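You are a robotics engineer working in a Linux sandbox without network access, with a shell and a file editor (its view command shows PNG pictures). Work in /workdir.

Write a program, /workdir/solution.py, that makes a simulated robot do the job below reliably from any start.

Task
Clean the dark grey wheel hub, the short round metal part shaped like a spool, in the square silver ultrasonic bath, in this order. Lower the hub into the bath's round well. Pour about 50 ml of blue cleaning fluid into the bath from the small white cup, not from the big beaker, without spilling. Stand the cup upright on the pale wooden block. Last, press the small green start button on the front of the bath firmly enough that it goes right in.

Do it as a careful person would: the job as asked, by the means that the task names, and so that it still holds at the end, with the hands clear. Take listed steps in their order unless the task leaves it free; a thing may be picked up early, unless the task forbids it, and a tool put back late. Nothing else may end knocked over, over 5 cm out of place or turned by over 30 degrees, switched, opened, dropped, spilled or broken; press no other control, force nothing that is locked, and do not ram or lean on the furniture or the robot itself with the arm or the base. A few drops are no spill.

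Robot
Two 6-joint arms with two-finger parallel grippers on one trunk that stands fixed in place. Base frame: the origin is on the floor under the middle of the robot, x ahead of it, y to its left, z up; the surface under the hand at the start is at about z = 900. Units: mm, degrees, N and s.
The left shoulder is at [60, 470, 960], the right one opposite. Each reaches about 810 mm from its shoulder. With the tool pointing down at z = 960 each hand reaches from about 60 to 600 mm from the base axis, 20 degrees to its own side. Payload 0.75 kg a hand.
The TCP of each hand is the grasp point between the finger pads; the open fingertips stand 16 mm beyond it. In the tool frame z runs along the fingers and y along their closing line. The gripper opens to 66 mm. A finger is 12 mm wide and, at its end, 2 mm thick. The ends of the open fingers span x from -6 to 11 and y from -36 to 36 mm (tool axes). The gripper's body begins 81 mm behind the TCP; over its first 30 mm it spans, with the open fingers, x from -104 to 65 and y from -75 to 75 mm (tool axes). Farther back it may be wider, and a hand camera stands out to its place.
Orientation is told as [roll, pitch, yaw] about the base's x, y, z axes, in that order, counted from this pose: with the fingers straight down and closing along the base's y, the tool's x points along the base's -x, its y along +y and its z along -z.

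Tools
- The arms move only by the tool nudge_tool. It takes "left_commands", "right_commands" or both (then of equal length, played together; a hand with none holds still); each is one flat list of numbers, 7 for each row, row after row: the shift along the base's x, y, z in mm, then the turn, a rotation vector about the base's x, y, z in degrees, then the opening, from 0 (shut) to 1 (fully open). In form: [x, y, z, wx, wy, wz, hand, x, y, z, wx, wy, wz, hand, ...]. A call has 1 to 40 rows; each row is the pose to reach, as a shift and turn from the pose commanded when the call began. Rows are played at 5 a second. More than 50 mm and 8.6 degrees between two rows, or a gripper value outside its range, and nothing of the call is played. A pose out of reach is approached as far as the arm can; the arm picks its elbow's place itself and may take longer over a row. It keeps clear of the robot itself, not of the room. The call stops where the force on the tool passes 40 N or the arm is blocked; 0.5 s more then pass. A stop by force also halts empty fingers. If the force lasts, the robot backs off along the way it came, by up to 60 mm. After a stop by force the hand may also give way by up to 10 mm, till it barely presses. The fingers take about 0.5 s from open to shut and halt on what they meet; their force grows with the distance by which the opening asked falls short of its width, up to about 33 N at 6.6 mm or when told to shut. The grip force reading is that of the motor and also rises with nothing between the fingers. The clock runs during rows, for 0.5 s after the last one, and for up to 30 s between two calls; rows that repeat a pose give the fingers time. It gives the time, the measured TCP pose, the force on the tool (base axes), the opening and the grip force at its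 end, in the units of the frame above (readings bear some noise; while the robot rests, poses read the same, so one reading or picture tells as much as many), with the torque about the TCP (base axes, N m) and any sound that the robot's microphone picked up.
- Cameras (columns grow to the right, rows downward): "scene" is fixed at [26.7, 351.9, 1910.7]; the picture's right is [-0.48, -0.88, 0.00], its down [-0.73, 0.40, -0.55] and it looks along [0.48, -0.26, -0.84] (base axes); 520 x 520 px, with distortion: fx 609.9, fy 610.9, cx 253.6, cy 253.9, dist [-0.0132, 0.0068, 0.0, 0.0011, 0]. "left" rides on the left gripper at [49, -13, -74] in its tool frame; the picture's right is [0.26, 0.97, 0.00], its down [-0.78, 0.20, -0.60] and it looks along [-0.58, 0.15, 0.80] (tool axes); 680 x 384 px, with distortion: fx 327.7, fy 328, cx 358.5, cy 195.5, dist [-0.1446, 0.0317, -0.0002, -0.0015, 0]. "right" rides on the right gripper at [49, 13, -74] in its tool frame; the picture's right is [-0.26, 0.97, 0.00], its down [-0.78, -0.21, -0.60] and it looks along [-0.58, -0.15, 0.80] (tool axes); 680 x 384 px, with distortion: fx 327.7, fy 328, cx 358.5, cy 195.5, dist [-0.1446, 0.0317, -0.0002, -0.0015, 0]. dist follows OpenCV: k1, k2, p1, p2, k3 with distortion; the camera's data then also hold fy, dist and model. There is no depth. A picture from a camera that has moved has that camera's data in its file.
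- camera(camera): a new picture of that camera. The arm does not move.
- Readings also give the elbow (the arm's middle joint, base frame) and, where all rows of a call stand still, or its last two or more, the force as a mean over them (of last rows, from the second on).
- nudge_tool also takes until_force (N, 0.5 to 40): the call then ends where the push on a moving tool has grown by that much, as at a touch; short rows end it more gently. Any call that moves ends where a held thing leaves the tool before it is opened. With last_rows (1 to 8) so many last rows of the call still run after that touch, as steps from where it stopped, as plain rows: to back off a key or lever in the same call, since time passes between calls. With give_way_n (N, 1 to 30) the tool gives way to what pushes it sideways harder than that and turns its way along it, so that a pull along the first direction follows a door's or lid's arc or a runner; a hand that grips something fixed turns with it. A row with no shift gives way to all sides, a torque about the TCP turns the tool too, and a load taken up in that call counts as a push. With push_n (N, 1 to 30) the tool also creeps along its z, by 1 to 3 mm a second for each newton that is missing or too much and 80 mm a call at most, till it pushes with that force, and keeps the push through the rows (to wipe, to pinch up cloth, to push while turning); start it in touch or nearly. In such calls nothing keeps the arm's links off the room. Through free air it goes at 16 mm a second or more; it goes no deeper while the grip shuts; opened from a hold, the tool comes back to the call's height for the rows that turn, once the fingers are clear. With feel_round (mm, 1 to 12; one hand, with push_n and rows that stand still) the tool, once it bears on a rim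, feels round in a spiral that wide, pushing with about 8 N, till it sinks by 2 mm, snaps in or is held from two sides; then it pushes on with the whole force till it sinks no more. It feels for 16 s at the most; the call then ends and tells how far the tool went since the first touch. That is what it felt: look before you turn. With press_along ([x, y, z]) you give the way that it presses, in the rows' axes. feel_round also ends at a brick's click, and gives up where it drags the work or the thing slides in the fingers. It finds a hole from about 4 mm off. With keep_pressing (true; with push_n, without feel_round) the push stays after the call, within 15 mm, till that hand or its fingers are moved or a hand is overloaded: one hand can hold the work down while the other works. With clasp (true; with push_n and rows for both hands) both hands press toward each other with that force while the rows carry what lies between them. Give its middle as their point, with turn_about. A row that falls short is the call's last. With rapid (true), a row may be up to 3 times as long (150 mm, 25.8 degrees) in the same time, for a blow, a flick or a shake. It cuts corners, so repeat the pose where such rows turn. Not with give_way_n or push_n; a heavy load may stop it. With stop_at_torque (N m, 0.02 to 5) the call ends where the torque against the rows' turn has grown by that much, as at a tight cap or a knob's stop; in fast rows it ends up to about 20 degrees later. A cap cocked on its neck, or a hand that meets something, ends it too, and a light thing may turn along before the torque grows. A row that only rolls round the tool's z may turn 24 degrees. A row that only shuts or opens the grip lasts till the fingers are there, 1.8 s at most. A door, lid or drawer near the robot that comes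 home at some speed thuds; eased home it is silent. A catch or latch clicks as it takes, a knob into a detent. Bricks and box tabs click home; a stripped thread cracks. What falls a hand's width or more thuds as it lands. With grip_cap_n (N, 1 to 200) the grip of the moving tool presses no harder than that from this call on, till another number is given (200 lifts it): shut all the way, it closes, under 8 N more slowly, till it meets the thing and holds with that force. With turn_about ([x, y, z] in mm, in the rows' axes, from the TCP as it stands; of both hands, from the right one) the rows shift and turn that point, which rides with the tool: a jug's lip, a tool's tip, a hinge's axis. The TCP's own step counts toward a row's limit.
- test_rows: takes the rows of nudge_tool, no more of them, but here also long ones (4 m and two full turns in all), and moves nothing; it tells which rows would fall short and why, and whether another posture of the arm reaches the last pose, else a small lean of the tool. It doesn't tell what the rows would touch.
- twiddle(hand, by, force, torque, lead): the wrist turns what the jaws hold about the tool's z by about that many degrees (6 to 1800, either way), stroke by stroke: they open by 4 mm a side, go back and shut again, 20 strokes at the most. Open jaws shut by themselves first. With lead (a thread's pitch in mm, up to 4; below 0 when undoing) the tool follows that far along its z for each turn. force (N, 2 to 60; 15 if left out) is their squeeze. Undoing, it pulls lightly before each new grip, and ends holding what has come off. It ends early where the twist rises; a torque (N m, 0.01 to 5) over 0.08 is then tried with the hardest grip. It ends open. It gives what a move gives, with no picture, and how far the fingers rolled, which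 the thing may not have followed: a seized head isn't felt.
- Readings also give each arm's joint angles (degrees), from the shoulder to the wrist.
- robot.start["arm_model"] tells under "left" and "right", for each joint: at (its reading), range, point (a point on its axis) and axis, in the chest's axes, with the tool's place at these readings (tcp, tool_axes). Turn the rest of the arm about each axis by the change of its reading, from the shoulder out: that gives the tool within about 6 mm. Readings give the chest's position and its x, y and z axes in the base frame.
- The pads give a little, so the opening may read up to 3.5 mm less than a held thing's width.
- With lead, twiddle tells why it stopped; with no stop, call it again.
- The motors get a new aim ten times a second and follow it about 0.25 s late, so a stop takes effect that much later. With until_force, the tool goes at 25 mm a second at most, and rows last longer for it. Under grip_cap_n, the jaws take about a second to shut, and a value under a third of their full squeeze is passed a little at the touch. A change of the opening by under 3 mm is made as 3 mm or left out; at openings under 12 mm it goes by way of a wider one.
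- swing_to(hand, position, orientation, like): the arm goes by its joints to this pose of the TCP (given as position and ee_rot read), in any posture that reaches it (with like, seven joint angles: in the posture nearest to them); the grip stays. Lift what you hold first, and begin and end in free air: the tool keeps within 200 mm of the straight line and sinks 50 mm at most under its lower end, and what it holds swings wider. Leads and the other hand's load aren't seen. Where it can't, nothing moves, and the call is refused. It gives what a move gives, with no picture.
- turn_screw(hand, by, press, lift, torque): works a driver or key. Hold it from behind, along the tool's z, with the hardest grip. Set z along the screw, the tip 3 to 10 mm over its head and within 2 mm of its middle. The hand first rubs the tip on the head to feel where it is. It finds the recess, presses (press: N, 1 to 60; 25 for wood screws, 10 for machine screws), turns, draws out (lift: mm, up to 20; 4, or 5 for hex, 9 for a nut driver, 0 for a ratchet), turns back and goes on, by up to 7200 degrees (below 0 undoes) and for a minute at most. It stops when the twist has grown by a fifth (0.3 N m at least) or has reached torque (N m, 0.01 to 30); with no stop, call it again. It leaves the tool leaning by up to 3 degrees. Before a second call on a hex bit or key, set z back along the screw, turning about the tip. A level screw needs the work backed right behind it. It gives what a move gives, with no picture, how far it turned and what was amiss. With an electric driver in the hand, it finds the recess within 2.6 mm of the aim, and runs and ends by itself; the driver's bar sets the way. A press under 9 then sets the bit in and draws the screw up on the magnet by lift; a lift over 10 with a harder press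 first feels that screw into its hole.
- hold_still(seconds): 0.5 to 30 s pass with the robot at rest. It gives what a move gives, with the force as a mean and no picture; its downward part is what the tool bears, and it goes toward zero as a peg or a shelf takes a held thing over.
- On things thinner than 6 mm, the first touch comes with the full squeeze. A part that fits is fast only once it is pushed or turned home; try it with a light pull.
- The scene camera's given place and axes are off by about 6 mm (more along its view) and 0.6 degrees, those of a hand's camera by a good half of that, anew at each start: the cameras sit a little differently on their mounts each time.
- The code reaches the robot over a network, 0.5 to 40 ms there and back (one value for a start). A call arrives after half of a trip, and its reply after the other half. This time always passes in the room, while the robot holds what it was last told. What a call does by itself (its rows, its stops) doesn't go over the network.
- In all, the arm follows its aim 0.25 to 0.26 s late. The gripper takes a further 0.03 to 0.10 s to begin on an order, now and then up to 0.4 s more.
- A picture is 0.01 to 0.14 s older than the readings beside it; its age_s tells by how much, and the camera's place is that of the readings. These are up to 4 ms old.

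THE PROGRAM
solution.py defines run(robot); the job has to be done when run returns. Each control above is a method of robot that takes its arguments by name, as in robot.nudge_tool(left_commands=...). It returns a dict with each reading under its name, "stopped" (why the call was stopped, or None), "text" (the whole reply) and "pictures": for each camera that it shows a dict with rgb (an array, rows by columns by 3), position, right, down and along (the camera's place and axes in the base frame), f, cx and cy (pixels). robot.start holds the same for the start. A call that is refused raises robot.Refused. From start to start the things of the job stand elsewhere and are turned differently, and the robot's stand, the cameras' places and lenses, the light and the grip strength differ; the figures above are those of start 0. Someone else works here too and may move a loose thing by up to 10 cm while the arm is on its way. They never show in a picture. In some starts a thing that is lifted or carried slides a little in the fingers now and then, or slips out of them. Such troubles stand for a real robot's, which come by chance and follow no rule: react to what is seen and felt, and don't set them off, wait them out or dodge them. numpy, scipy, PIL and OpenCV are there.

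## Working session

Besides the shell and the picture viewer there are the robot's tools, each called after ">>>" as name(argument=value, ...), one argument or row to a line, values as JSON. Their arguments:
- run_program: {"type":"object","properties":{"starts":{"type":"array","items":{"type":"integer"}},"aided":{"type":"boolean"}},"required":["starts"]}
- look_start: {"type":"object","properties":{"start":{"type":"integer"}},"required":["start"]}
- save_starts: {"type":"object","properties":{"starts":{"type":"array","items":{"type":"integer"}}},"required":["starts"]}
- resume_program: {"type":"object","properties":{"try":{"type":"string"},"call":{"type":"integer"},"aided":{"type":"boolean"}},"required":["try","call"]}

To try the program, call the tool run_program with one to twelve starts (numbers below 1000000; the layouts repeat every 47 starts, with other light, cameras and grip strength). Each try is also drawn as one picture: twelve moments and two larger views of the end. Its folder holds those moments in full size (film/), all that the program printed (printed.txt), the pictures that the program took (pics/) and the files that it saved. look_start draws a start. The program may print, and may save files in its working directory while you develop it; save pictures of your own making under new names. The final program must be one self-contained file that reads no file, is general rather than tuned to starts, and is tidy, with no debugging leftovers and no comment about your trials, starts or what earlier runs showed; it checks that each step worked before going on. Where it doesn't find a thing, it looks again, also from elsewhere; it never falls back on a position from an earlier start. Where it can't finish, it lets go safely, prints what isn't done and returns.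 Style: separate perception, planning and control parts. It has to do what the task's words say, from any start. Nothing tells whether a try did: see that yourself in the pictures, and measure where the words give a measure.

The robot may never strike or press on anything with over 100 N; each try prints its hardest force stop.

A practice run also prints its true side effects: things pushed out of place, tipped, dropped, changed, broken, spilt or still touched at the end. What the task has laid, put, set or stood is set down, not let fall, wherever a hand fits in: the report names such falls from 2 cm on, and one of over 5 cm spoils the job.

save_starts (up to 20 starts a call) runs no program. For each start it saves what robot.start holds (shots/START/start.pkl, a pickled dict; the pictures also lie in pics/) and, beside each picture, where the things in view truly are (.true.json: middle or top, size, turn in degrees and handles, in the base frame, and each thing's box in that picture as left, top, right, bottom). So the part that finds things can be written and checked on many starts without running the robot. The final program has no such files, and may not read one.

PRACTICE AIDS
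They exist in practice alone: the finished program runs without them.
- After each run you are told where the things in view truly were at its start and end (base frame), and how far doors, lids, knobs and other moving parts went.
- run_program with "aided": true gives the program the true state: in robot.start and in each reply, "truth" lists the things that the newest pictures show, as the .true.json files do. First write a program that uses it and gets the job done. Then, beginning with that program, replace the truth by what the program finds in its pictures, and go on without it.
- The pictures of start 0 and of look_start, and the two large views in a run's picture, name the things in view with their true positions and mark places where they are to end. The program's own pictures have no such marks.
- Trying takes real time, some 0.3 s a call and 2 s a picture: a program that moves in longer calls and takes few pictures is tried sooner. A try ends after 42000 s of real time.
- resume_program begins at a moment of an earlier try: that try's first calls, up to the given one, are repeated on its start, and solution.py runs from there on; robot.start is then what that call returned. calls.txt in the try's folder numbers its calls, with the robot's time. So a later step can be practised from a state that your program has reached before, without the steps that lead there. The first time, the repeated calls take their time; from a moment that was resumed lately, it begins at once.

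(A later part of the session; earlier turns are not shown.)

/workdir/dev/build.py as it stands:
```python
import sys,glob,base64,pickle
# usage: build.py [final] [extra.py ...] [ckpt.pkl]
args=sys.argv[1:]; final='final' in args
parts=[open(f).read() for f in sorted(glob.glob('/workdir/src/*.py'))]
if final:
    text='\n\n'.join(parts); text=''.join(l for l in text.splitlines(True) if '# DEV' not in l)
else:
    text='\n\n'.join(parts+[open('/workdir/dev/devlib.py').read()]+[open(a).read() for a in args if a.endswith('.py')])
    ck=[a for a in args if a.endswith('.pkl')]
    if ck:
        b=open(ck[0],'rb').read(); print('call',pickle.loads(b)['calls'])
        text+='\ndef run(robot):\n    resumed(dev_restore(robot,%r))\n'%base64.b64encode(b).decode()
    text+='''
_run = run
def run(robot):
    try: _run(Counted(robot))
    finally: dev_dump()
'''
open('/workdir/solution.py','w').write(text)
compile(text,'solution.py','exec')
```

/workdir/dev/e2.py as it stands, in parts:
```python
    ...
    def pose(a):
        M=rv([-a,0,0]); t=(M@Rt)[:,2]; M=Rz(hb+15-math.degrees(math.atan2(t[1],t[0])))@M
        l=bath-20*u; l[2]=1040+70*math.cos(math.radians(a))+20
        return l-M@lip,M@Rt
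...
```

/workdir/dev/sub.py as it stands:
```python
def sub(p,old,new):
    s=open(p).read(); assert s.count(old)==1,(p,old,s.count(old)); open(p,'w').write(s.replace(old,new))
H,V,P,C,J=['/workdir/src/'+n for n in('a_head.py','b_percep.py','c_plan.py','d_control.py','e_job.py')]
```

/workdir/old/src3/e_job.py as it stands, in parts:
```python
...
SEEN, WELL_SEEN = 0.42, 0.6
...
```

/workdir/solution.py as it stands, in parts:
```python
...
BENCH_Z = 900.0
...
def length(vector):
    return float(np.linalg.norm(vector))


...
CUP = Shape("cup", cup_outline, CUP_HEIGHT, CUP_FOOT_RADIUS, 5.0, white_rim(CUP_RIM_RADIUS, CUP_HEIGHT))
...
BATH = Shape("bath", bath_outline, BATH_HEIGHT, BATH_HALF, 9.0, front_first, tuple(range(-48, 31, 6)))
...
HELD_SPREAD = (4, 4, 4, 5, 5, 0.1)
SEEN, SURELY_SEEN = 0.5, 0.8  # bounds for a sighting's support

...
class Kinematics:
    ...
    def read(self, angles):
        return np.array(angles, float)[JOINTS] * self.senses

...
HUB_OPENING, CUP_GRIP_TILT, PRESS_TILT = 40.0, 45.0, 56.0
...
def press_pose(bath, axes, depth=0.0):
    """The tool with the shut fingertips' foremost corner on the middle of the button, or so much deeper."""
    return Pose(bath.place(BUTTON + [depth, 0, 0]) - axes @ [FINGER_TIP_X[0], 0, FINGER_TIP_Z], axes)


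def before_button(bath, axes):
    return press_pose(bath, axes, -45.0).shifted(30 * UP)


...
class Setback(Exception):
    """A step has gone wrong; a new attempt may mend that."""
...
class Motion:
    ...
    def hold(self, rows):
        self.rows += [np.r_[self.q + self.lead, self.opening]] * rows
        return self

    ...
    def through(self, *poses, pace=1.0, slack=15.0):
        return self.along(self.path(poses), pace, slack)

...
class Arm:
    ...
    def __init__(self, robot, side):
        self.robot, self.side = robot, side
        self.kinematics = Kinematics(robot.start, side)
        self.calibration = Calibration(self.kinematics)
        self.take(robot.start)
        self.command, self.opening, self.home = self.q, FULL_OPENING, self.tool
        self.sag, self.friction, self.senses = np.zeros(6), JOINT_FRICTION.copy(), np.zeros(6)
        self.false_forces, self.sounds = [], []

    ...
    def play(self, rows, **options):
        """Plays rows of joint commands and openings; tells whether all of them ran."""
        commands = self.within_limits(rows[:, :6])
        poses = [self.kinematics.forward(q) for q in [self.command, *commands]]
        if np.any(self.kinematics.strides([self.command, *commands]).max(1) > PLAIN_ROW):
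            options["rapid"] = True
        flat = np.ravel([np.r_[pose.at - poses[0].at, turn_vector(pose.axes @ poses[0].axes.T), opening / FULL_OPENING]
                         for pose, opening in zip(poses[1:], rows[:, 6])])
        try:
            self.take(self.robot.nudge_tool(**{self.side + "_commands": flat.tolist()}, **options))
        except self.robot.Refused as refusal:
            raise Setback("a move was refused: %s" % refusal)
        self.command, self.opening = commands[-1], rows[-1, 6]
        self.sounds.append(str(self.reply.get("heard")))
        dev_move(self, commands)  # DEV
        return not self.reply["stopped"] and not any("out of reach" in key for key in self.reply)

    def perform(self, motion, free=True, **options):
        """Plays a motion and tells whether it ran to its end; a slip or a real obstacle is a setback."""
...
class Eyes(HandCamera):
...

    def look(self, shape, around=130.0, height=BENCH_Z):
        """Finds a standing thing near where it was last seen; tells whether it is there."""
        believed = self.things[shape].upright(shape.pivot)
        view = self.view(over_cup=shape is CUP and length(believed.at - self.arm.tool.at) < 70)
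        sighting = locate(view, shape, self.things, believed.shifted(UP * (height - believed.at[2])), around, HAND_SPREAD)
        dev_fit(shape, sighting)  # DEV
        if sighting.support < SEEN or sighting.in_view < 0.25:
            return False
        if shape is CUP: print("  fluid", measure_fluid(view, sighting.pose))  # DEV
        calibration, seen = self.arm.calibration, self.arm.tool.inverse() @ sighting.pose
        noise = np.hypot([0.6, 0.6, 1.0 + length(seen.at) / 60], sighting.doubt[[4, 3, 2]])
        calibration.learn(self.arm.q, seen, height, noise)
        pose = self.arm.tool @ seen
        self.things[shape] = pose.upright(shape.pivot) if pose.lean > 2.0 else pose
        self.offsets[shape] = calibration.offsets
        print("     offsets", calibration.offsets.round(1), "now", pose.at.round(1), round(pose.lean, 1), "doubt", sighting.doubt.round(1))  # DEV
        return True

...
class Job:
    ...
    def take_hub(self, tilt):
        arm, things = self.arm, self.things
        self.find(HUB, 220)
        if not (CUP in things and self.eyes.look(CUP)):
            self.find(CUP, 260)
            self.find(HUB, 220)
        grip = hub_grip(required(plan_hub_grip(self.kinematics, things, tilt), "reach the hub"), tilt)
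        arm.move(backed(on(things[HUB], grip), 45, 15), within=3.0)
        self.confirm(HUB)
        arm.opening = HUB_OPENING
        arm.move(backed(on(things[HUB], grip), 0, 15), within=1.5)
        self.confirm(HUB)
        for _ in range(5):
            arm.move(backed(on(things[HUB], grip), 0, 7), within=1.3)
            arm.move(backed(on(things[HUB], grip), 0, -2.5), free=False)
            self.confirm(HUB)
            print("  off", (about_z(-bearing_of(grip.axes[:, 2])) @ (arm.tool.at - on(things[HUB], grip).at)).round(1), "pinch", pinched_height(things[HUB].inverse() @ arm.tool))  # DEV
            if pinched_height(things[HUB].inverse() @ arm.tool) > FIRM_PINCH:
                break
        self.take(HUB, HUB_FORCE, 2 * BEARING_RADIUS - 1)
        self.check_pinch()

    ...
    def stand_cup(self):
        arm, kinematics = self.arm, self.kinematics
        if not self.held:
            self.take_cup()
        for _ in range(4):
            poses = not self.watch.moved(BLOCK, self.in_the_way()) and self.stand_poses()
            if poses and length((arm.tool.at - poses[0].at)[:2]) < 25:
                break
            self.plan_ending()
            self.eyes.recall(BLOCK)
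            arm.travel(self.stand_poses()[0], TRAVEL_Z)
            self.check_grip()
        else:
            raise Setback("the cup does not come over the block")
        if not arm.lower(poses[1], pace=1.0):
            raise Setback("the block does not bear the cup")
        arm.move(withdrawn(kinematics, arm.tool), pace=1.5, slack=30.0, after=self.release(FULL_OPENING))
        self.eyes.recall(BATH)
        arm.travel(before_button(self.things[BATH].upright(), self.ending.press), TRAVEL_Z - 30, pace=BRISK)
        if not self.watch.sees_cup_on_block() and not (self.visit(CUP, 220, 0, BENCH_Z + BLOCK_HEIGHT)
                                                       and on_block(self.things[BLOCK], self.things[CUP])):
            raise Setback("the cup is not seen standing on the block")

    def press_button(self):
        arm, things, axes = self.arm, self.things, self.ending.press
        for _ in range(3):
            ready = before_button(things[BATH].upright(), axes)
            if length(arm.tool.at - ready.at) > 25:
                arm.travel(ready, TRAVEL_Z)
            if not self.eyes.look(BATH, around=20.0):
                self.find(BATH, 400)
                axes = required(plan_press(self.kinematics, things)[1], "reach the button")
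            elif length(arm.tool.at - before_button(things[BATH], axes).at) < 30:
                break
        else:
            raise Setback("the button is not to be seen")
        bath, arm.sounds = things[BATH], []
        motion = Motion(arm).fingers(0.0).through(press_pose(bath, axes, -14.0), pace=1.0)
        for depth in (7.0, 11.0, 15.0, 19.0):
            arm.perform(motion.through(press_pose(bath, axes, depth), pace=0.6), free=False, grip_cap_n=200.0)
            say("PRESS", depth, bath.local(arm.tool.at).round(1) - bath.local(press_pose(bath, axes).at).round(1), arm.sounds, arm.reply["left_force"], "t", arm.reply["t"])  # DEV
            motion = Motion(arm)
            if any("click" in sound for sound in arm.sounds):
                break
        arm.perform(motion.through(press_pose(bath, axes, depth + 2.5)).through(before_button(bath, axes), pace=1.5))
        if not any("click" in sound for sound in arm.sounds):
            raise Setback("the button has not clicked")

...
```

```bash
cd /workdir && grep -n "PRESS_TILT" src/*.py; sed -n '/^def press_pose/,$p' src/c_plan.py; cat dev/dry.py dev/devlib.py
```

```text
src/c_plan.py:252:HUB_OPENING, CUP_GRIP_TILT, PRESS_TILT = 40.0, 45.0, 56.0
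def press_pose(bath, axes, depth=0.0):
    """The tool with the shut fingertips' foremost corner on the middle of the button, or so much deeper."""
    return Pose(bath.place(BUTTON + [depth, 0, 0]) - axes @ [FINGER_TIP_X[0], 0, FINGER_TIP_Z], axes)


def before_button(bath, axes):
    return press_pose(bath, axes, -45.0).shifted(30 * UP)


def plan_press(kinematics, things):
    """The merit and the tool's axes for pressing the button."""
    bath, options = things[BATH].upright(), []
    for tilt, swing in itertools.product((56, 50), (0, -12, 12, -22, 22, -30, 30, -36, 36, -44, 44)):
        axes = aim(bearing_of(bath.axes[:, 0]) + swing, tilt)
        pressing, way = press_pose(bath, axes), [before_button(bath, axes).shifted(up * UP) for up in (0, 35, 70)]
        values = [merit(kinematics, way, FULL_OPENING, things), merit(kinematics, [pressing], 0.0, things, [BATH])]
        if None not in values and gaps(BATH, bath, pressing.place(HAND_BODY)).min() > 9:
            options.append((min(values) - 0.15 * abs(swing) + 0.3 * (tilt - 56), swing, axes))
    return max(options, key=lambda option: option[0], default=(None, None, None))[::2]


@dataclass(frozen=True, eq=False)
class Ending:
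    """Where on the block the cup is stood, in which heading of the hand, and the tool's axes at the button."""
    spot: np.ndarray
    heading: float
    press: np.ndarray


def plan_ending(kinematics, things, grip, side):
    """Picks among the spots that bear the cup's whole foot one that leaves room to press the button."""
    block, options = things[BLOCK].upright(BLOCK.pivot), []
    for x, y in ((0, 0), (-17, 0), (17, 0), (0, -8), (0, 8), (-32, -7), (-32, 7), (32, -7), (32, 7)):
        spot = block.place([x, y, BLOCK_HEIGHT])
        standing_value, heading = plan_stand(kinematics, things, grip, side, spot)
        if heading is not None:
            pressing_value, press = plan_press(kinematics, {**things, CUP: standing(*spot)})
            if press is not None:
                options.append((standing_value + pressing_value - 0.15 * abs(x) - 0.4 * abs(y), Ending(spot, heading, press)))
    return best_of(options)


def plan_watch(kinematics, view, mount, points):
    """A pose for the idle hand, out of the working arm's way, in which its camera sees most of these groups of points."""
    options = []
    for place, heading, pitch in itertools.product(([230, 40, 270], [330, 20, 300]), range(50, 101, 5), range(110, 141, 5)):
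        along = about_z(heading) @ about_y(pitch) @ UP
        right = unit(np.cross(UP, along))
        view.pose = Pose(kinematics.shoulder + place, np.c_[right, np.cross(along, right), along])
        tool = view.pose @ mount.inverse()
        shares = [view.shows(view.project(group)).mean() for group in points]
        options.append((min(shares) + sum(shares) if kinematics.spare(tool) > 0 else None, tool))
    return best_of(options)
DEV_DRY = True
import pickle
np.set_printoptions(linewidth=220, suppress=True)
DEVLOG = []
NAMES={'hub':'wheel hub with a proud bearing','cup':'degreaser cup','beaker':'beaker of cleaning fluid','block':'pine offcut','bath':'ultrasonic bath'}
def dev_move(arm, part):
    r = arm.reply
    DEVLOG.append(dict(kind='move', side=arm.side, cmd=np.array(part), q=arm.q, sag=arm.sag.copy(), friction=arm.friction.copy(), offsets=arm.calibration.offsets.copy(), opening=arm.opening,
                       reply={k: v for k, v in r.items() if k not in ('pictures', 'text', 'truth', 'arm_model')}))
    odd = {k: v for k, v in r.items() if 'reach' in k or 'sound' in k or (k == 'stopped' and v)}
    if odd: print('  !!', r['t'], odd)
def dev_err(arm, goal, n):
    t = arm.tool
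    DEVLOG.append(dict(kind='err', n=n, dp=t.at - goal.at, dr=turn_vector(t.axes @ goal.axes.T), at=goal.at))
    if DEV_VERBOSE: print('   mv%d' % n, goal.at.round(0), 'err', (t.at - goal.at).round(1), turn_vector(t.axes @ goal.axes.T).round(1), 'lead', (arm.command - arm.q).round(1), 'F', arm.reply.get(arm.side + '_mean force'), 'w', arm.width)
def dev_pic(arm, camera, reply, view, tag):
    pic = dict(reply['pictures'][camera]); pic['rgb'] = cv2.imencode('.png', np.asarray(pic['rgb'], np.uint8))[1]
    DEVLOG.append(dict(kind='pic', camera=camera, pic=pic, q=arm.q, offsets=arm.calibration.offsets.copy(), width=arm.width, t=arm.reply['t'], tag=tag,
                       pose=(view.pose.at, view.pose.axes), tool=(arm.tool.at, arm.tool.axes), truth=reply.get('truth'), fits=[]))
def dev_fit(shape, sighting, note=''):
    pics = [e for e in DEVLOG if e['kind'] == 'pic']; e = pics[-1]
    e['fits'].append((shape.name, sighting.pose.at, sighting.pose.axes, sighting.support, sighting.in_view, note))
    T = {t['name']: t for t in e['truth'] or []}; t = T.get(NAMES[shape.name]); err = ''
    if t: err = 'true %s err %s' % (t['centre'], (sighting.pose.at - [*t['centre'][:2], t['foot_top_z'][0]]).round(0))
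    print(' p%d %s %s %s at %s lean %.1f sup %.2f view %.2f %s' % (len(pics) - 1, e['camera'], shape.name, note, sighting.pose.at.round(1), sighting.pose.lean, sighting.support, sighting.in_view, err))
def dev_dump():
    pickle.dump(DEVLOG, open('log.pkl', 'wb'))
DEV_VERBOSE = False
class Counted:
    def __init__(s, robot): s._r = robot; s.calls = 0
    def __getattr__(s, name):
        a = getattr(s._r, name)
        if name in ('start', 'Refused'): return a
        def call(*x, **k):
            s.calls += 1
            return a(*x, **k)
        return call
def dev_plain(v):
    if isinstance(v, Pose): return ('__pose', v.at, v.axes)
    return v
def dev_checkpoint(job, name):
    def arm(a): return dict(vars={k: v for k, v in vars(a).items() if k not in ('robot', 'kinematics', 'calibration', 'reply')}, kin=vars(a.kinematics), cal={k: v for k, v in vars(a.calibration).items() if k != 'kinematics'}, reply={k: v for k, v in a.reply.items() if k not in ('pictures', 'truth')})
    def plain(d): return {k: dev_plain(v) for k, v in d.items() if isinstance(v, (Pose, int, float, bool, str, np.ndarray, np.generic, type(None)))}
    state = dict(arm=arm(job.arm), other=arm(job.other), eyes=plain(vars(job.eyes)), job=plain(vars(job)), things={s.name: dev_plain(p) for s, p in job.things.items()}, calls=job.arm.robot.calls)
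    pickle.dump(state, open('ckpt_%s.pkl' % name, 'wb')); print('CHECKPOINT', name, 'call', job.arm.robot.calls, 't', job.arm.reply['t'])
def dev_restore(robot, blob):
    import base64
    st = pickle.loads(base64.b64decode(blob))
    def un(v): return Pose(v[1], v[2]) if isinstance(v, tuple) and v and v[0] == '__pose' else v
    def make(cls, d):
        o = cls.__new__(cls); vars(o).update({k: un(v) for k, v in d.items()}); return o
    def arm(d):
        k = make(Kinematics, d['kin']); return make(Arm, dict(d['vars'], robot=robot, kinematics=k, calibration=make(Calibration, dict(d['cal'], kinematics=k)), reply=d['reply']))
    a = arm(st['arm']); shapes = {s.name: s for s in (HUB, CUP, BEAKER, BLOCK, BATH)}; things = {shapes[n]: un(p) for n, p in st['things'].items()}
    eyes = make(Eyes, dict(st['eyes'], robot=robot, arm=a, things=things)); robot.calls = st['calls']
    return make(Job, dict(st['job'], arm=a, other=arm(st['other']), kinematics=a.kinematics, eyes=eyes, things=things))
import builtins
DEV_OUT = open('out.txt', 'w')
def say(*a):
    builtins.print(*a); builtins.print(*a, file=DEV_OUT, flush=True)
def print(*a):
    builtins.print(*a, file=DEV_OUT, flush=True)
DEV_DRY = False
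def dev_last(start, last): return start + 3 if DEV_DRY else last
def dev_pose(view): [e for e in DEVLOG if e['kind'] == 'pic'][-1]['pose'] = (view.pose.at, view.pose.axes)
def dev_checkpoint(job, name): print('CHECKPOINT', name, 'call', job.robot.calls, 't', job.arm.reply['t'])
def dev_true(name, key):
    e = [e for e in DEVLOG if e['kind'] == 'pic'][-1]
    return 'true', {t['name']: t for t in e['truth'] or []}.get(NAMES[name], {}).get(key)
```

```bash
cd /workdir && cp -r src old/src10 && python3 - <<'E'
exec(open('dev/sub.py').read())
sub(P,"HUB_OPENING, CUP_GRIP_TILT, PRESS_TILT = 40.0, 45.0, 56.0","HUB_OPENING, CUP_GRIP_TILT = 40.0, 45.0")
sub(V,"SEEN, SURELY_SEEN = 0.5, 0.8  # bounds","SEEN, WELL_SEEN, SURELY_SEEN = 0.5, 0.7, 0.8  # bounds")
sub(J,"""        if sighting.support < SEEN or sighting.in_view < 0.25:
            return False
""","""        doubtful = sighting.in_view < 0.7 and length((sighting.pose.at - believed.at)[:2]) > 30
        if sighting.support < (WELL_SEEN if doubtful else SEEN) or sighting.in_view < least_in_view:
            return False
""")
sub(J,"def look(self, shape, around=130.0, height=BENCH_Z):","def look(self, shape, around=130.0, height=BENCH_Z, least_in_view=0.25):")
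sub(J,"if not (CUP in things and self.eyes.look(CUP)):","if not (CUP in things and self.eyes.look(CUP, around=30.0, least_in_view=0.5)):")
sub(J,"""            raise Setback("the cup is not seen standing on the block")

    def press_button(self):
        arm, things, axes = self.arm, self.things, self.ending.press
""","""            raise Setback("the cup is not seen standing on the block")
        arm.clicked = False

    def press_button(self):
        arm, things, axes = self.arm, self.things, self.ending.press
        if arm.clicked:
            return
""")
sub(J,"        bath, arm.sounds = things[BATH], []\n","        bath = things[BATH]\n")
sub(J,"""            if any("click" in sound for sound in arm.sounds):
                break
        arm.perform(motion.through(press_pose(bath, axes, depth + 2.5)).through(before_button(bath, axes), pace=1.5))
        if not any("click" in sound for sound in arm.sounds):
""","""            if arm.clicked:
                break
        arm.perform(motion.through(press_pose(bath, axes, depth + 3.0)).hold(1).through(before_button(bath, axes), pace=1.5))
        if not arm.clicked:
""")
sub(J,".round(1), arm.sounds, arm.reply",".round(1), arm.clicked, arm.reply")
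sub(C,"self.false_forces, self.sounds = [], []","self.false_forces, self.clicked = [], False")
sub(C,"""self.sounds.append(str(self.reply.get("heard")))""","""self.clicked = self.clicked or "click" in str(self.reply.get("heard"))""")
E
cat > dev/force_regrip.py <<'E'
MOST_CUP_TURN = -1.0
_pinch_calls = []
_check_pinch = Job.check_pinch
def _forced(self):
    _pinch_calls.append(1)
    if len(_pinch_calls) == 2: raise Setback("forced")
    _check_pinch(self)
Job.check_pinch = _forced
E
python3 dev/build.py dev/dry.py dev/force_regrip.py && grep -n "sounds" solution.py
```

```text
(no output)
```

>>> run_program(
  starts=[31,37,38,39,12,6],
  aided=true,
)

```text
start 31: the program ran to its end; ended at 177 s after 150 calls; force stops 0; side effects: none; picture: runs/028_start31/film.png
truly, at the start (base frame, mm): wheel hub with a proud bearing middle [249.0, 124.0, 922.0], turned -178.0 degrees; ultrasonic bath middle [575.0, 166.0, 970.0], turned -84.0 degrees; degreaser cup middle [402.0, 183.0, 935.0], turned 168.0 degrees; pine offcut middle [316.0, -45.0, 917.0], turned 31.0 degrees; ultrasonic bath start button middle [476.0, 90.0, 935.0], slid to -0.0 (shut 0.0, open 4.0); beaker of cleaning fluid middle [418.0, 380.0, 965.0], turned 90.0 degrees; tarnished brass strip middle [279.0, -465.0, 906.0], turned 90.0 degrees; red charger lead middle [401.0, 565.0, 908.0]; red charger clip middle [438.0, 610.0, 946.0], turned 90.0 degrees; oily rag middle [320.0, 294.0, 902.0], its own corners [[375.0, 267.0, 901.0], [373.0, 267.0, 903.0], [265.0, 269.0, 903.0], [266.0, 269.0, 901.0]], 72% lying open; rusty steel bar middle [338.0, -250.0, 906.0], turned -90.0 degrees; greasy sprocket middle [310.0, -700.0, 901.0], turned 90.0 degrees; car charger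 dial middle [597.0, 608.0, 975.0], turned to 0.0 degrees (shut 0.0, open 140.0); black charger lead middle [401.0, 735.0, 908.0]; hub bearing middle [249.0, 124.0, 950.0], slid to 0.0 (shut 0.0, open 9.0); bench polisher switch middle [565.0, -250.0, 934.0], turned to -14.0 degrees (shut -14.0, open 14.0)
truly, at the end (base frame, mm): wheel hub with a proud bearing middle [557.0, 136.0, 996.0], turned 169.0 degrees; ultrasonic bath middle [575.0, 166.0, 970.0], turned -84.0 degrees; degreaser cup middle [314.0, -47.0, 969.0], turned 137.0 degrees; pine offcut middle [316.0, -45.0, 917.0], turned 30.0 degrees; ultrasonic bath start button middle [476.0, 90.0, 935.0], slid to -0.0 (shut 0.0, open 4.0); hub bearing middle [557.0, 136.0, 1024.0], slid to 0.0 (shut 0.0, open 9.0); oily rag middle [320.0, 294.0, 902.0], its own corners [[375.0, 267.0, 901.0], [373.0, 267.0, 903.0], [265.0, 269.0, 903.0], [266.0, 269.0, 901.0]], 72% lying open; beaker of cleaning fluid middle [418.0, 380.0, 965.0], turned 90.0 degrees; tarnished brass strip middle [279.0, -465.0, 906.0], turned 90.0 degrees; rusty steel bar middle [338.0, -250.0, 906.0], turned -90.0 degrees; wire wheel and mop middle [638.0, -250.0, 1030.0], turned to 0.0 degrees (shut 0.0, open 360.0); bench polisher switch middle [565.0, -250.0, 934.0], turned to -14.0 degrees (shut -14.0, open 14.0); ultrasonic bath cord middle [772.0, 164.0, 939.0]; 6 mm drills box middle [725.0, -355.0, 1398.0], turned -97.0 degrees; drill spray spray can middle [740.0, -454.0, 1417.0], turned -134.0 degrees; 5 mm drills box middle [731.0, -257.0, 1398.0], turned -92.0 degrees
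truly, parts that move: ultrasonic bath start button slides from 0 (shut) to 4 (open) mm: -0 at the start, -0 to 3.2 on the way, -0 at the end; car charger dial turns from 0 (shut) to 140 (open) degrees: 0 at the start, 0 to 0 on the way, 0 at the end; hub bearing slides from 0 (shut) to 9 (open) mm: 0 at the start, 0 to 0 on the way, 0 at the end; bench polisher switch turns from -14 (shut) to 14 (open) degrees: -14 at the start, -14 to -14 on the way, -14 at the end; wire wheel and mop turns from 0 (shut) to 360 (open) degrees: 0 at the start, 0 to 0 on the way, 0 at the end; earth strips drawer slides from 0 (shut) to 115 (open) mm: 0 at the start, 0 to 0 on the way, 0 at the end; drill chuck turns from 0 (shut) to 360 (open) degrees: 0 at the start, 0 to 0 on the way, 0 at the end; speaker strips drawer slides from 0 (shut) to 115 (open) mm: 0 at the start, 0 to 0 on the way, 0 at the end
SETBACK 41.1 forced
POUR t 159.5 V 78.6 last 68.8
LEFT 77.7 poured 0.9 t 164.7
PRESS 7.0 [ 0.7 -2.8 -2.1] True [-13.5, 13.1, 0.4] t 175.2
DONE t 176.9

start 37: the program ran to its end; ended at 206 s after 160 calls; force stops 0; side effects: none; picture: runs/028_start37/film.png
truly, at the start (base frame, mm): wheel hub with a proud bearing middle [274.0, 93.0, 922.0], turned -167.0 degrees; ultrasonic bath middle [676.0, 224.0, 970.0], turned -97.0 degrees; degreaser cup middle [443.0, 109.0, 935.0], turned 115.0 degrees; pine offcut middle [292.0, -39.0, 917.0], turned -9.0 degrees; ultrasonic bath start button middle [564.0, 172.0, 935.0], slid to -0.0 (shut 0.0, open 4.0); tarnished brass strip middle [279.0, -515.0, 906.0], turned 90.0 degrees; red charger clip middle [438.0, 560.0, 946.0], turned 90.0 degrees; beaker of cleaning fluid middle [418.0, 330.0, 965.0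], turned 90.0 degrees; red charger lead middle [401.0, 515.0, 908.0]; rusty steel bar middle [338.0, -300.0, 906.0], turned -90.0 degrees; oily rag middle [320.0, 244.0, 902.0], its own corners [[375.0, 217.0, 901.0], [373.0, 217.0, 903.0], [265.0, 219.0, 903.0], [266.0, 219.0, 901.0]], 72% lying open; black charger lead middle [401.0, 685.0, 908.0]; car charger dial middle [597.0, 558.0, 975.0], turned to 0.0 degrees (shut 0.0, open 140.0); greasy sprocket middle [310.0, -750.0, 901.0], turned 90.0 degrees; bench polisher switch middle [565.0, -300.0, 934.0], turned to -14.0 degrees (shut -14.0, open 14.0); wire wheel and mop middle [638.0, -300.0, 1030.0], turned to 0.0 degrees (shut 0.0, open 360.0)
truly, at the end (base frame, mm): wheel hub with a proud bearing middle [664.0, 185.0, 996.0], turned 136.0 degrees; ultrasonic bath middle [678.0, 224.0, 970.0], turned -96.0 degrees; degreaser cup middle [291.0, -41.0, 969.0], turned 87.0 degrees; pine offcut middle [292.0, -39.0, 917.0], turned -9.0 degrees; ultrasonic bath start button middle [565.0, 171.0, 935.0], slid to -0.0 (shut 0.0, open 4.0); hub bearing middle [664.0, 185.0, 1024.0], slid to 0.0 (shut 0.0, open 9.0); beaker of cleaning fluid middle [418.0, 330.0, 965.0], turned 90.0 degrees; oily rag middle [320.0, 244.0, 902.0], its own corners [[375.0, 217.0, 901.0], [373.0, 217.0, 903.0], [265.0, 219.0, 903.0], [266.0, 219.0, 901.0]], 72% lying open; rusty steel bar middle [338.0, -300.0, 906.0], turned -90.0 degrees; tarnished brass strip middle [279.0, -515.0, 906.0], turned 90.0 degrees; ultrasonic bath cord middle [814.0, 150.0, 940.0]; ultrasonic bath plug middle [837.0, 100.0, 1080.0], turned -90.0 degrees; bench polisher switch middle [565.0, -300.0, 934.0], turned to -14.0 degrees (shut -14.0, open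 14.0); red charger lead middle [401.0, 515.0, 908.0]; wire wheel and mop middle [638.0, -300.0, 1030.0], turned to 0.0 degrees (shut 0.0, open 360.0); car charger dial middle [597.0, 558.0, 975.0], turned to 0.0 degrees (shut 0.0, open 140.0)
truly, parts that move: ultrasonic bath start button slides from 0 (shut) to 4 (open) mm: -0 at the start, -0 to 4 on the way, -0 at the end; car charger dial turns from 0 (shut) to 140 (open) degrees: 0 at the start, 0 to 0 on the way, 0 at the end; bench polisher switch turns from -14 (shut) to 14 (open) degrees: -14 at the start, -14 to -14 on the way, -14 at the end; wire wheel and mop turns from 0 (shut) to 360 (open) degrees: 0 at the start, 0 to 0 on the way, 0 at the end; hub bearing slides from 0 (shut) to 9 (open) mm: 0 at the start, 0 to 0 on the way, 0 at the end; bell strips drawer slides from 0 (shut) to 115 (open) mm: 0 at the start, 0 to 0 on the way, 0 at the end; earth strips drawer slides from 0 (shut) to 115 (open) mm: 0 at the start, 0 to 0 on the way, 0 at the end; trailer strips drawer slides from 0 (shut) to 115 (open) mm: 0 at the start, 0 to 0 on the way, 0 at the end
SETBACK 32.8 the hub is no longer where it was
SETBACK 63.9 forced
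POUR t 187.6 V 81.3 last 67.8
LEFT 80.8 poured 0.5 t 193.0
PRESS 7.0 [ 2.7 -3.8 -5.9] True [-20.7, 12.8, 1.3] t 204.7
DONE t 206.4

start 38: the program ran to its end; ended at 185 s after 155 calls; force stops 0; side effects: none; picture: runs/028_start38/film.png
truly, at the start (base frame, mm): wheel hub with a proud bearing middle [350.0, 171.0, 922.0], turned -14.0 degrees; ultrasonic bath middle [666.0, 250.0, 970.0], turned -90.0 degrees; degreaser cup middle [519.0, 74.0, 935.0], turned -122.0 degrees; pine offcut middle [342.0, -19.0, 917.0], turned -141.0 degrees; ultrasonic bath start button middle [560.0, 185.0, 935.0], slid to -0.0 (shut 0.0, open 4.0); tarnished brass strip middle [329.0, -415.0, 906.0], turned 90.0 degrees; beaker of cleaning fluid middle [468.0, 430.0, 965.0], turned 90.0 degrees; oily rag middle [370.0, 344.0, 902.0], its own corners [[425.0, 317.0, 901.0], [423.0, 317.0, 903.0], [315.0, 319.0, 903.0], [316.0, 319.0, 901.0]], 72% lying open; greasy sprocket middle [360.0, -650.0, 901.0], turned 90.0 degrees; red charger lead middle [451.0, 615.0, 908.0]; red charger clip middle [488.0, 660.0, 946.0], turned 90.0 degrees; hub bearing middle [350.0, 171.0, 950.0], slid to 0.0 (shut 0.0, open 9.0); rusty steel bar middle [388.0, -200.0, 906.0], turned -90.0 degrees; black charger clip middle [488.0, 740.0, 946.0], turned 90.0 degrees; black charger lead middle [451.0, 785.0, 908.0]; car charger dial middle [647.0, 658.0, 975.0], turned to 0.0 degrees (shut 0.0, open 140.0)
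truly, at the end (base frame, mm): wheel hub with a proud bearing middle [656.0, 214.0, 996.0], turned 7.0 degrees; ultrasonic bath middle [667.0, 250.0, 970.0], turned -90.0 degrees; degreaser cup middle [345.0, -20.0, 969.0], turned -141.0 degrees; pine offcut middle [342.0, -19.0, 917.0], turned -141.0 degrees; ultrasonic bath start button middle [561.0, 184.0, 935.0], slid to -0.0 (shut 0.0, open 4.0); hub bearing middle [656.0, 214.0, 1024.0], slid to 0.0 (shut 0.0, open 9.0); oily rag middle [370.0, 344.0, 902.0], its own corners [[425.0, 317.0, 901.0], [423.0, 317.0, 903.0], [315.0, 319.0, 903.0], [316.0, 319.0, 901.0]], 72% lying open; beaker of cleaning fluid middle [468.0, 430.0, 965.0], turned 90.0 degrees; tarnished brass strip middle [329.0, -415.0, 906.0], turned 90.0 degrees; rusty steel bar middle [388.0, -200.0, 906.0], turned -90.0 degrees; ultrasonic bath cord middle [848.0, 224.0, 938.0]; ultrasonic bath plug middle [887.0, 200.0, 1080.0], turned -90.0 degrees; bench polisher switch middle [615.0, -200.0, 934.0], turned to -14.0 degrees (shut -14.0, open 14.0); wire wheel and mop middle [688.0, -200.0, 1030.0], turned to 0.0 degrees (shut 0.0, open 360.0); red charger lead middle [451.0, 615.0, 908.0]
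truly, parts that move: ultrasonic bath start button slides from 0 (shut) to 4 (open) mm: -0 at the start, -0 to 4 on the way, -0 at the end; hub bearing slides from 0 (shut) to 9 (open) mm: 0 at the start, 0 to 0 on the way, 0 at the end; car charger dial turns from 0 (shut) to 140 (open) degrees: 0 at the start, 0 to 0 on the way, 0 at the end; earth strips drawer slides from 0 (shut) to 115 (open) mm: 0 at the start, 0 to 0 on the way, 0 at the end; bell strips drawer slides from 0 (shut) to 115 (open) mm: 0 at the start, 0 to 0 on the way, 0 at the end; bench polisher switch turns from -14 (shut) to 14 (open) degrees: -14 at the start, -14 to -14 on the way, -14 at the end; wire wheel and mop turns from 0 (shut) to 360 (open) degrees: 0 at the start, 0 to 0 on the way, 0 at the end; speaker strips drawer slides from 0 (shut) to 115 (open) mm: 0 at the start, 0 to 0 on the way, 0 at the end
SETBACK 38.2 forced
POUR t 167.8 V 91.0 last 64.4
LEFT 90.1 poured 0.9 t 172.9
PRESS 7.0 [ 1.5 -2.5 -5.8] True [-18.7, 10.4, 1.5] t 183.4
DONE t 185.1

start 39: the program ran to its end; ended at 259 s after 201 calls; force stops 0; side effects: none; picture: runs/028_start39/film.png
truly, at the start (base frame, mm): wheel hub with a proud bearing middle [341.0, 195.0, 922.0], turned 145.0 degrees; ultrasonic bath middle [679.0, 258.0, 970.0], turned -88.0 degrees; degreaser cup middle [308.0, 80.0, 935.0], turned 164.0 degrees; pine offcut middle [478.0, -85.0, 917.0], turned -74.0 degrees; ultrasonic bath start button middle [575.0, 189.0, 935.0], slid to -0.0 (shut 0.0, open 4.0); tarnished brass strip middle [329.0, -465.0, 906.0], turned 90.0 degrees; beaker of cleaning fluid middle [468.0, 380.0, 965.0], turned 90.0 degrees; red charger lead middle [451.0, 565.0, 908.0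]; red charger clip middle [488.0, 610.0, 946.0], turned 90.0 degrees; oily rag middle [370.0, 294.0, 902.0], its own corners [[425.0, 267.0, 901.0], [423.0, 267.0, 903.0], [315.0, 269.0, 903.0], [316.0, 269.0, 901.0]], 72% lying open; rusty steel bar middle [388.0, -250.0, 906.0], turned -90.0 degrees; greasy sprocket middle [360.0, -700.0, 901.0], turned 90.0 degrees; hub bearing middle [341.0, 195.0, 950.0], slid to 0.0 (shut 0.0, open 9.0); black charger clip middle [488.0, 690.0, 946.0], turned 90.0 degrees; black charger lead middle [451.0, 735.0, 908.0]; car charger dial middle [647.0, 608.0, 975.0], turned to 0.0 degrees (shut 0.0, open 140.0)
truly, at the end (base frame, mm): wheel hub with a proud bearing middle [661.0, 227.0, 996.0], turned -173.0 degrees; ultrasonic bath middle [680.0, 258.0, 970.0], turned -88.0 degrees; degreaser cup middle [481.0, -85.0, 969.0], turned 167.0 degrees; pine offcut middle [478.0, -85.0, 917.0], turned -74.0 degrees; ultrasonic bath start button middle [576.0, 189.0, 935.0], slid to -0.0 (shut 0.0, open 4.0); hub bearing middle [661.0, 227.0, 1024.0], slid to 0.0 (shut 0.0, open 9.0); oily rag middle [370.0, 294.0, 902.0], its own corners [[425.0, 267.0, 901.0], [423.0, 267.0, 903.0], [315.0, 269.0, 903.0], [316.0, 269.0, 901.0]], 72% lying open; beaker of cleaning fluid middle [468.0, 380.0, 965.0], turned 90.0 degrees; tarnished brass strip middle [329.0, -465.0, 906.0], turned 90.0 degrees; rusty steel bar middle [388.0, -250.0, 906.0], turned -90.0 degrees; ultrasonic bath cord middle [856.0, 207.0, 940.0]; ultrasonic bath plug middle [887.0, 150.0, 1080.0], turned -90.0 degrees; red charger lead middle [451.0, 565.0, 908.0]; bench polisher switch middle [615.0, -250.0, 934.0], turned to -14.0 degrees (shut -14.0, open 14.0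); wire wheel and mop middle [688.0, -250.0, 1030.0], turned to 0.0 degrees (shut 0.0, open 360.0); greasy sprocket middle [360.0, -700.0, 901.0], turned 90.0 degrees
truly, parts that move: ultrasonic bath start button slides from 0 (shut) to 4 (open) mm: -0 at the start, -0 to 4 on the way, -0 at the end; hub bearing slides from 0 (shut) to 9 (open) mm: 0 at the start, 0 to 0 on the way, 0 at the end; car charger dial turns from 0 (shut) to 140 (open) degrees: 0 at the start, 0 to 0 on the way, 0 at the end; bench polisher switch turns from -14 (shut) to 14 (open) degrees: -14 at the start, -14 to -14 on the way, -14 at the end; bell strips drawer slides from 0 (shut) to 115 (open) mm: 0 at the start, 0 to 0 on the way, 0 at the end; wire wheel and mop turns from 0 (shut) to 360 (open) degrees: 0 at the start, 0 to 0 on the way, 0 at the end; earth strips drawer slides from 0 (shut) to 115 (open) mm: 0 at the start, 0 to 0 on the way, 0 at the end; speaker strips drawer slides from 0 (shut) to 115 (open) mm: 0 at the start, 0 to 0 on the way, 0 at the end
SETBACK 40.6 forced
SETBACK 93.8 stopped in row 3 (left hand): the held thing left the tool; the commanded pose is now the measured one
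POUR t 241.1 V 79.5 last 68.5
LEFT 77.5 poured 2.0 t 246.6
PRESS 7.0 [ 1.8 -3.  -3.1] True [-20.3, 10.9, 1.9] t 257.5
DONE t 259.3

start 12: the program ran to its end; ended at 202 s after 152 calls; force stops 0; side effects: none; picture: runs/028_start12/film.png
truly, at the start (base frame, mm): wheel hub with a proud bearing middle [322.0, 116.0, 922.0], turned 141.0 degrees; ultrasonic bath middle [692.0, 261.0, 970.0], turned -104.0 degrees; degreaser cup middle [514.0, 61.0, 935.0], turned 87.0 degrees; pine offcut middle [293.0, -73.0, 917.0], turned -26.0 degrees; ultrasonic bath start button middle [573.0, 222.0, 935.0], slid to -0.0 (shut 0.0, open 4.0); beaker of cleaning fluid middle [418.0, 380.0, 965.0], turned 90.0 degrees; tarnished brass strip middle [279.0, -465.0, 906.0], turned 90.0 degrees; red charger lead middle [401.0, 565.0, 908.0]; red charger clip middle [438.0, 610.0, 946.0], turned 90.0 degrees; oily rag middle [320.0, 294.0, 902.0], its own corners [[375.0, 267.0, 901.0], [373.0, 267.0, 903.0], [265.0, 269.0, 903.0], [266.0, 269.0, 901.0]], 72% lying open; rusty steel bar middle [338.0, -250.0, 906.0], turned -90.0 degrees; greasy sprocket middle [310.0, -700.0, 901.0], turned 90.0 degrees; car charger dial middle [597.0, 608.0, 975.0], turned to 0.0 degrees (shut 0.0, open 140.0); black charger lead middle [401.0, 735.0, 908.0]; bench polisher switch middle [565.0, -250.0, 934.0], turned to -14.0 degrees (shut -14.0, open 14.0); hub bearing middle [322.0, 116.0, 950.0], slid to 0.0 (shut 0.0, open 9.0)
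truly, at the end (base frame, mm): wheel hub with a proud bearing middle [663.0, 247.0, 996.0], turned 161.0 degrees; ultrasonic bath middle [694.0, 260.0, 970.0], turned -103.0 degrees; degreaser cup middle [293.0, -74.0, 969.0], turned 58.0 degrees; pine offcut middle [293.0, -73.0, 917.0], turned -26.0 degrees; ultrasonic bath start button middle [576.0, 220.0, 935.0], slid to -0.0 (shut 0.0, open 4.0); hub bearing middle [663.0, 247.0, 1024.0], slid to 0.0 (shut 0.0, open 9.0); beaker of cleaning fluid middle [418.0, 380.0, 965.0], turned 90.0 degrees; oily rag middle [320.0, 294.0, 902.0], its own corners [[375.0, 267.0, 901.0], [373.0, 267.0, 903.0], [265.0, 269.0, 903.0], [266.0, 269.0, 901.0]], 72% lying open; tarnished brass strip middle [279.0, -465.0, 906.0], turned 90.0 degrees; rusty steel bar middle [338.0, -250.0, 906.0], turned -90.0 degrees; ultrasonic bath cord middle [828.0, 181.0, 949.0]; ultrasonic bath plug middle [837.0, 150.0, 1080.0], turned -90.0 degrees; red charger lead middle [401.0, 565.0, 908.0]; bench polisher switch middle [565.0, -250.0, 934.0], turned to -14.0 degrees (shut -14.0, open 14.0); wire wheel and mop middle [638.0, -250.0, 1030.0], turned to 0.0 degrees (shut 0.0, open 360.0); car charger dial middle [597.0, 608.0, 975.0], turned to 0.0 degrees (shut 0.0, open 140.0)
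truly, parts that move: ultrasonic bath start button slides from 0 (shut) to 4 (open) mm: -0 at the start, -0 to 4 on the way, -0 at the end; car charger dial turns from 0 (shut) to 140 (open) degrees: 0 at the start, 0 to 0 on the way, 0 at the end; bench polisher switch turns from -14 (shut) to 14 (open) degrees: -14 at the start, -14 to -14 on the way, -14 at the end; hub bearing slides from 0 (shut) to 9 (open) mm: 0 at the start, 0 to 0 on the way, 0 at the end; wire wheel and mop turns from 0 (shut) to 360 (open) degrees: 0 at the start, 0 to 0 on the way, 0 at the end; bell strips drawer slides from 0 (shut) to 115 (open) mm: 0 at the start, 0 to 0 on the way, 0 at the end; earth strips drawer slides from 0 (shut) to 115 (open) mm: 0 at the start, 0 to 0 on the way, 0 at the end; trailer strips drawer slides from 0 (shut) to 115 (open) mm: 0 at the start, 0 to 0 on the way, 0 at the end
SETBACK 37.5 forced
POUR t 183.6 V 69.8 last 72.3
LEFT 67.7 poured 2.2 t 189.4
PRESS 7.0 [ 1.9 -1.2 -7.1] True [-19.9, 10.4, 1.0] t 200.5
DONE t 202.3

start 6: the program ran to its end; ended at 210 s after 153 calls; force stops 1, the hardest at 40 N; side effects: none; picture: runs/028_start6/film.png
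truly, at the start (base frame, mm): wheel hub with a proud bearing middle [251.0, 119.0, 922.0], turned 112.0 degrees; ultrasonic bath middle [627.0, 48.0, 970.0], turned -103.0 degrees; degreaser cup middle [415.0, -11.0, 935.0], turned -160.0 degrees; pine offcut middle [446.0, -209.0, 917.0], turned -92.0 degrees; ultrasonic bath start button middle [509.0, 8.0, 935.0], slid to -0.0 (shut 0.0, open 4.0); red charger clip middle [438.0, 510.0, 946.0], turned 90.0 degrees; red charger lead middle [401.0, 465.0, 908.0]; tarnished brass strip middle [279.0, -565.0, 906.0], turned 90.0 degrees; black charger clip middle [438.0, 590.0, 946.0], turned 90.0 degrees; rusty steel bar middle [338.0, -350.0, 906.0], turned -90.0 degrees; beaker of cleaning fluid middle [418.0, 280.0, 965.0], turned 90.0 degrees; black charger lead middle [401.0, 635.0, 908.0]; car charger dial middle [597.0, 508.0, 975.0], turned to 0.0 degrees (shut 0.0, open 140.0); bench polisher switch middle [565.0, -350.0, 934.0], turned to -14.0 degrees (shut -14.0, open 14.0); oily rag middle [320.0, 194.0, 902.0], its own corners [[375.0, 167.0, 901.0], [373.0, 167.0, 903.0], [265.0, 169.0, 903.0], [266.0, 169.0, 901.0]], 72% lying open; wire wheel and mop middle [638.0, -350.0, 1030.0], turned to 0.0 degrees (shut 0.0, open 360.0)
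truly, at the end (base frame, mm): wheel hub with a proud bearing middle [595.0, 41.0, 996.0], turned 145.0 degrees; ultrasonic bath middle [627.0, 48.0, 970.0], turned -103.0 degrees; degreaser cup middle [446.0, -193.0, 969.0], turned -175.0 degrees; pine offcut middle [446.0, -209.0, 917.0], turned -92.0 degrees; ultrasonic bath start button middle [509.0, 8.0, 935.0], slid to -0.0 (shut 0.0, open 4.0); hub bearing middle [595.0, 41.0, 1024.0], slid to 0.0 (shut 0.0, open 9.0); oily rag middle [320.0, 194.0, 902.0], its own corners [[375.0, 167.0, 901.0], [373.0, 167.0, 903.0], [265.0, 169.0, 903.0], [266.0, 169.0, 901.0]], 72% lying open; beaker of cleaning fluid middle [418.0, 280.0, 965.0], turned 90.0 degrees; wire wheel and mop middle [638.0, -350.0, 1030.0], turned to 0.0 degrees (shut 0.0, open 360.0); rusty steel bar middle [338.0, -350.0, 906.0], turned -90.0 degrees; bench polisher switch middle [565.0, -350.0, 934.0], turned to -14.0 degrees (shut -14.0, open 14.0); ultrasonic bath cord middle [803.0, 30.0, 941.0]; tarnished brass strip middle [279.0, -565.0, 906.0], turned 90.0 degrees; 6 mm drills box middle [725.0, -455.0, 1398.0], turned -97.0 degrees; 5 mm drills box middle [731.0, -357.0, 1398.0], turned -92.0 degrees; ultrasonic bath plug middle [837.0, 50.0, 1080.0], turned -90.0 degrees
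truly, parts that move: ultrasonic bath start button slides from 0 (shut) to 4 (open) mm: -0 at the start, -0 to 4 on the way, -0 at the end; car charger dial turns from 0 (shut) to 140 (open) degrees: 0 at the start, 0 to 0 on the way, 0 at the end; bench polisher switch turns from -14 (shut) to 14 (open) degrees: -14 at the start, -14 to -14 on the way, -14 at the end; wire wheel and mop turns from 0 (shut) to 360 (open) degrees: 0 at the start, 0 to 0 on the way, 0 at the end; hub bearing slides from 0 (shut) to 9 (open) mm: 0 at the start, 0 to 0 on the way, 0 at the end; earth strips drawer slides from 0 (shut) to 115 (open) mm: 0 at the start, 0 to 0 on the way, 0 at the end; speaker relays drawer slides from 0 (shut) to 115 (open) mm: 0 at the start, 0 to 0 on the way, 0 at the end; speaker strips drawer slides from 0 (shut) to 115 (open) mm: 0 at the start, 0 to 0 on the way, 0 at the end
SETBACK 39.1 forced
POUR t 178.2 V 68.6 last 72.9
LEFT 68.3 poured 0.3 t 192.4
PRESS 7.0 [ 1.6 -4.4 -6. ] True [-17.7, 18.4, 1.5] t 207.9
DONE t 209.6
```

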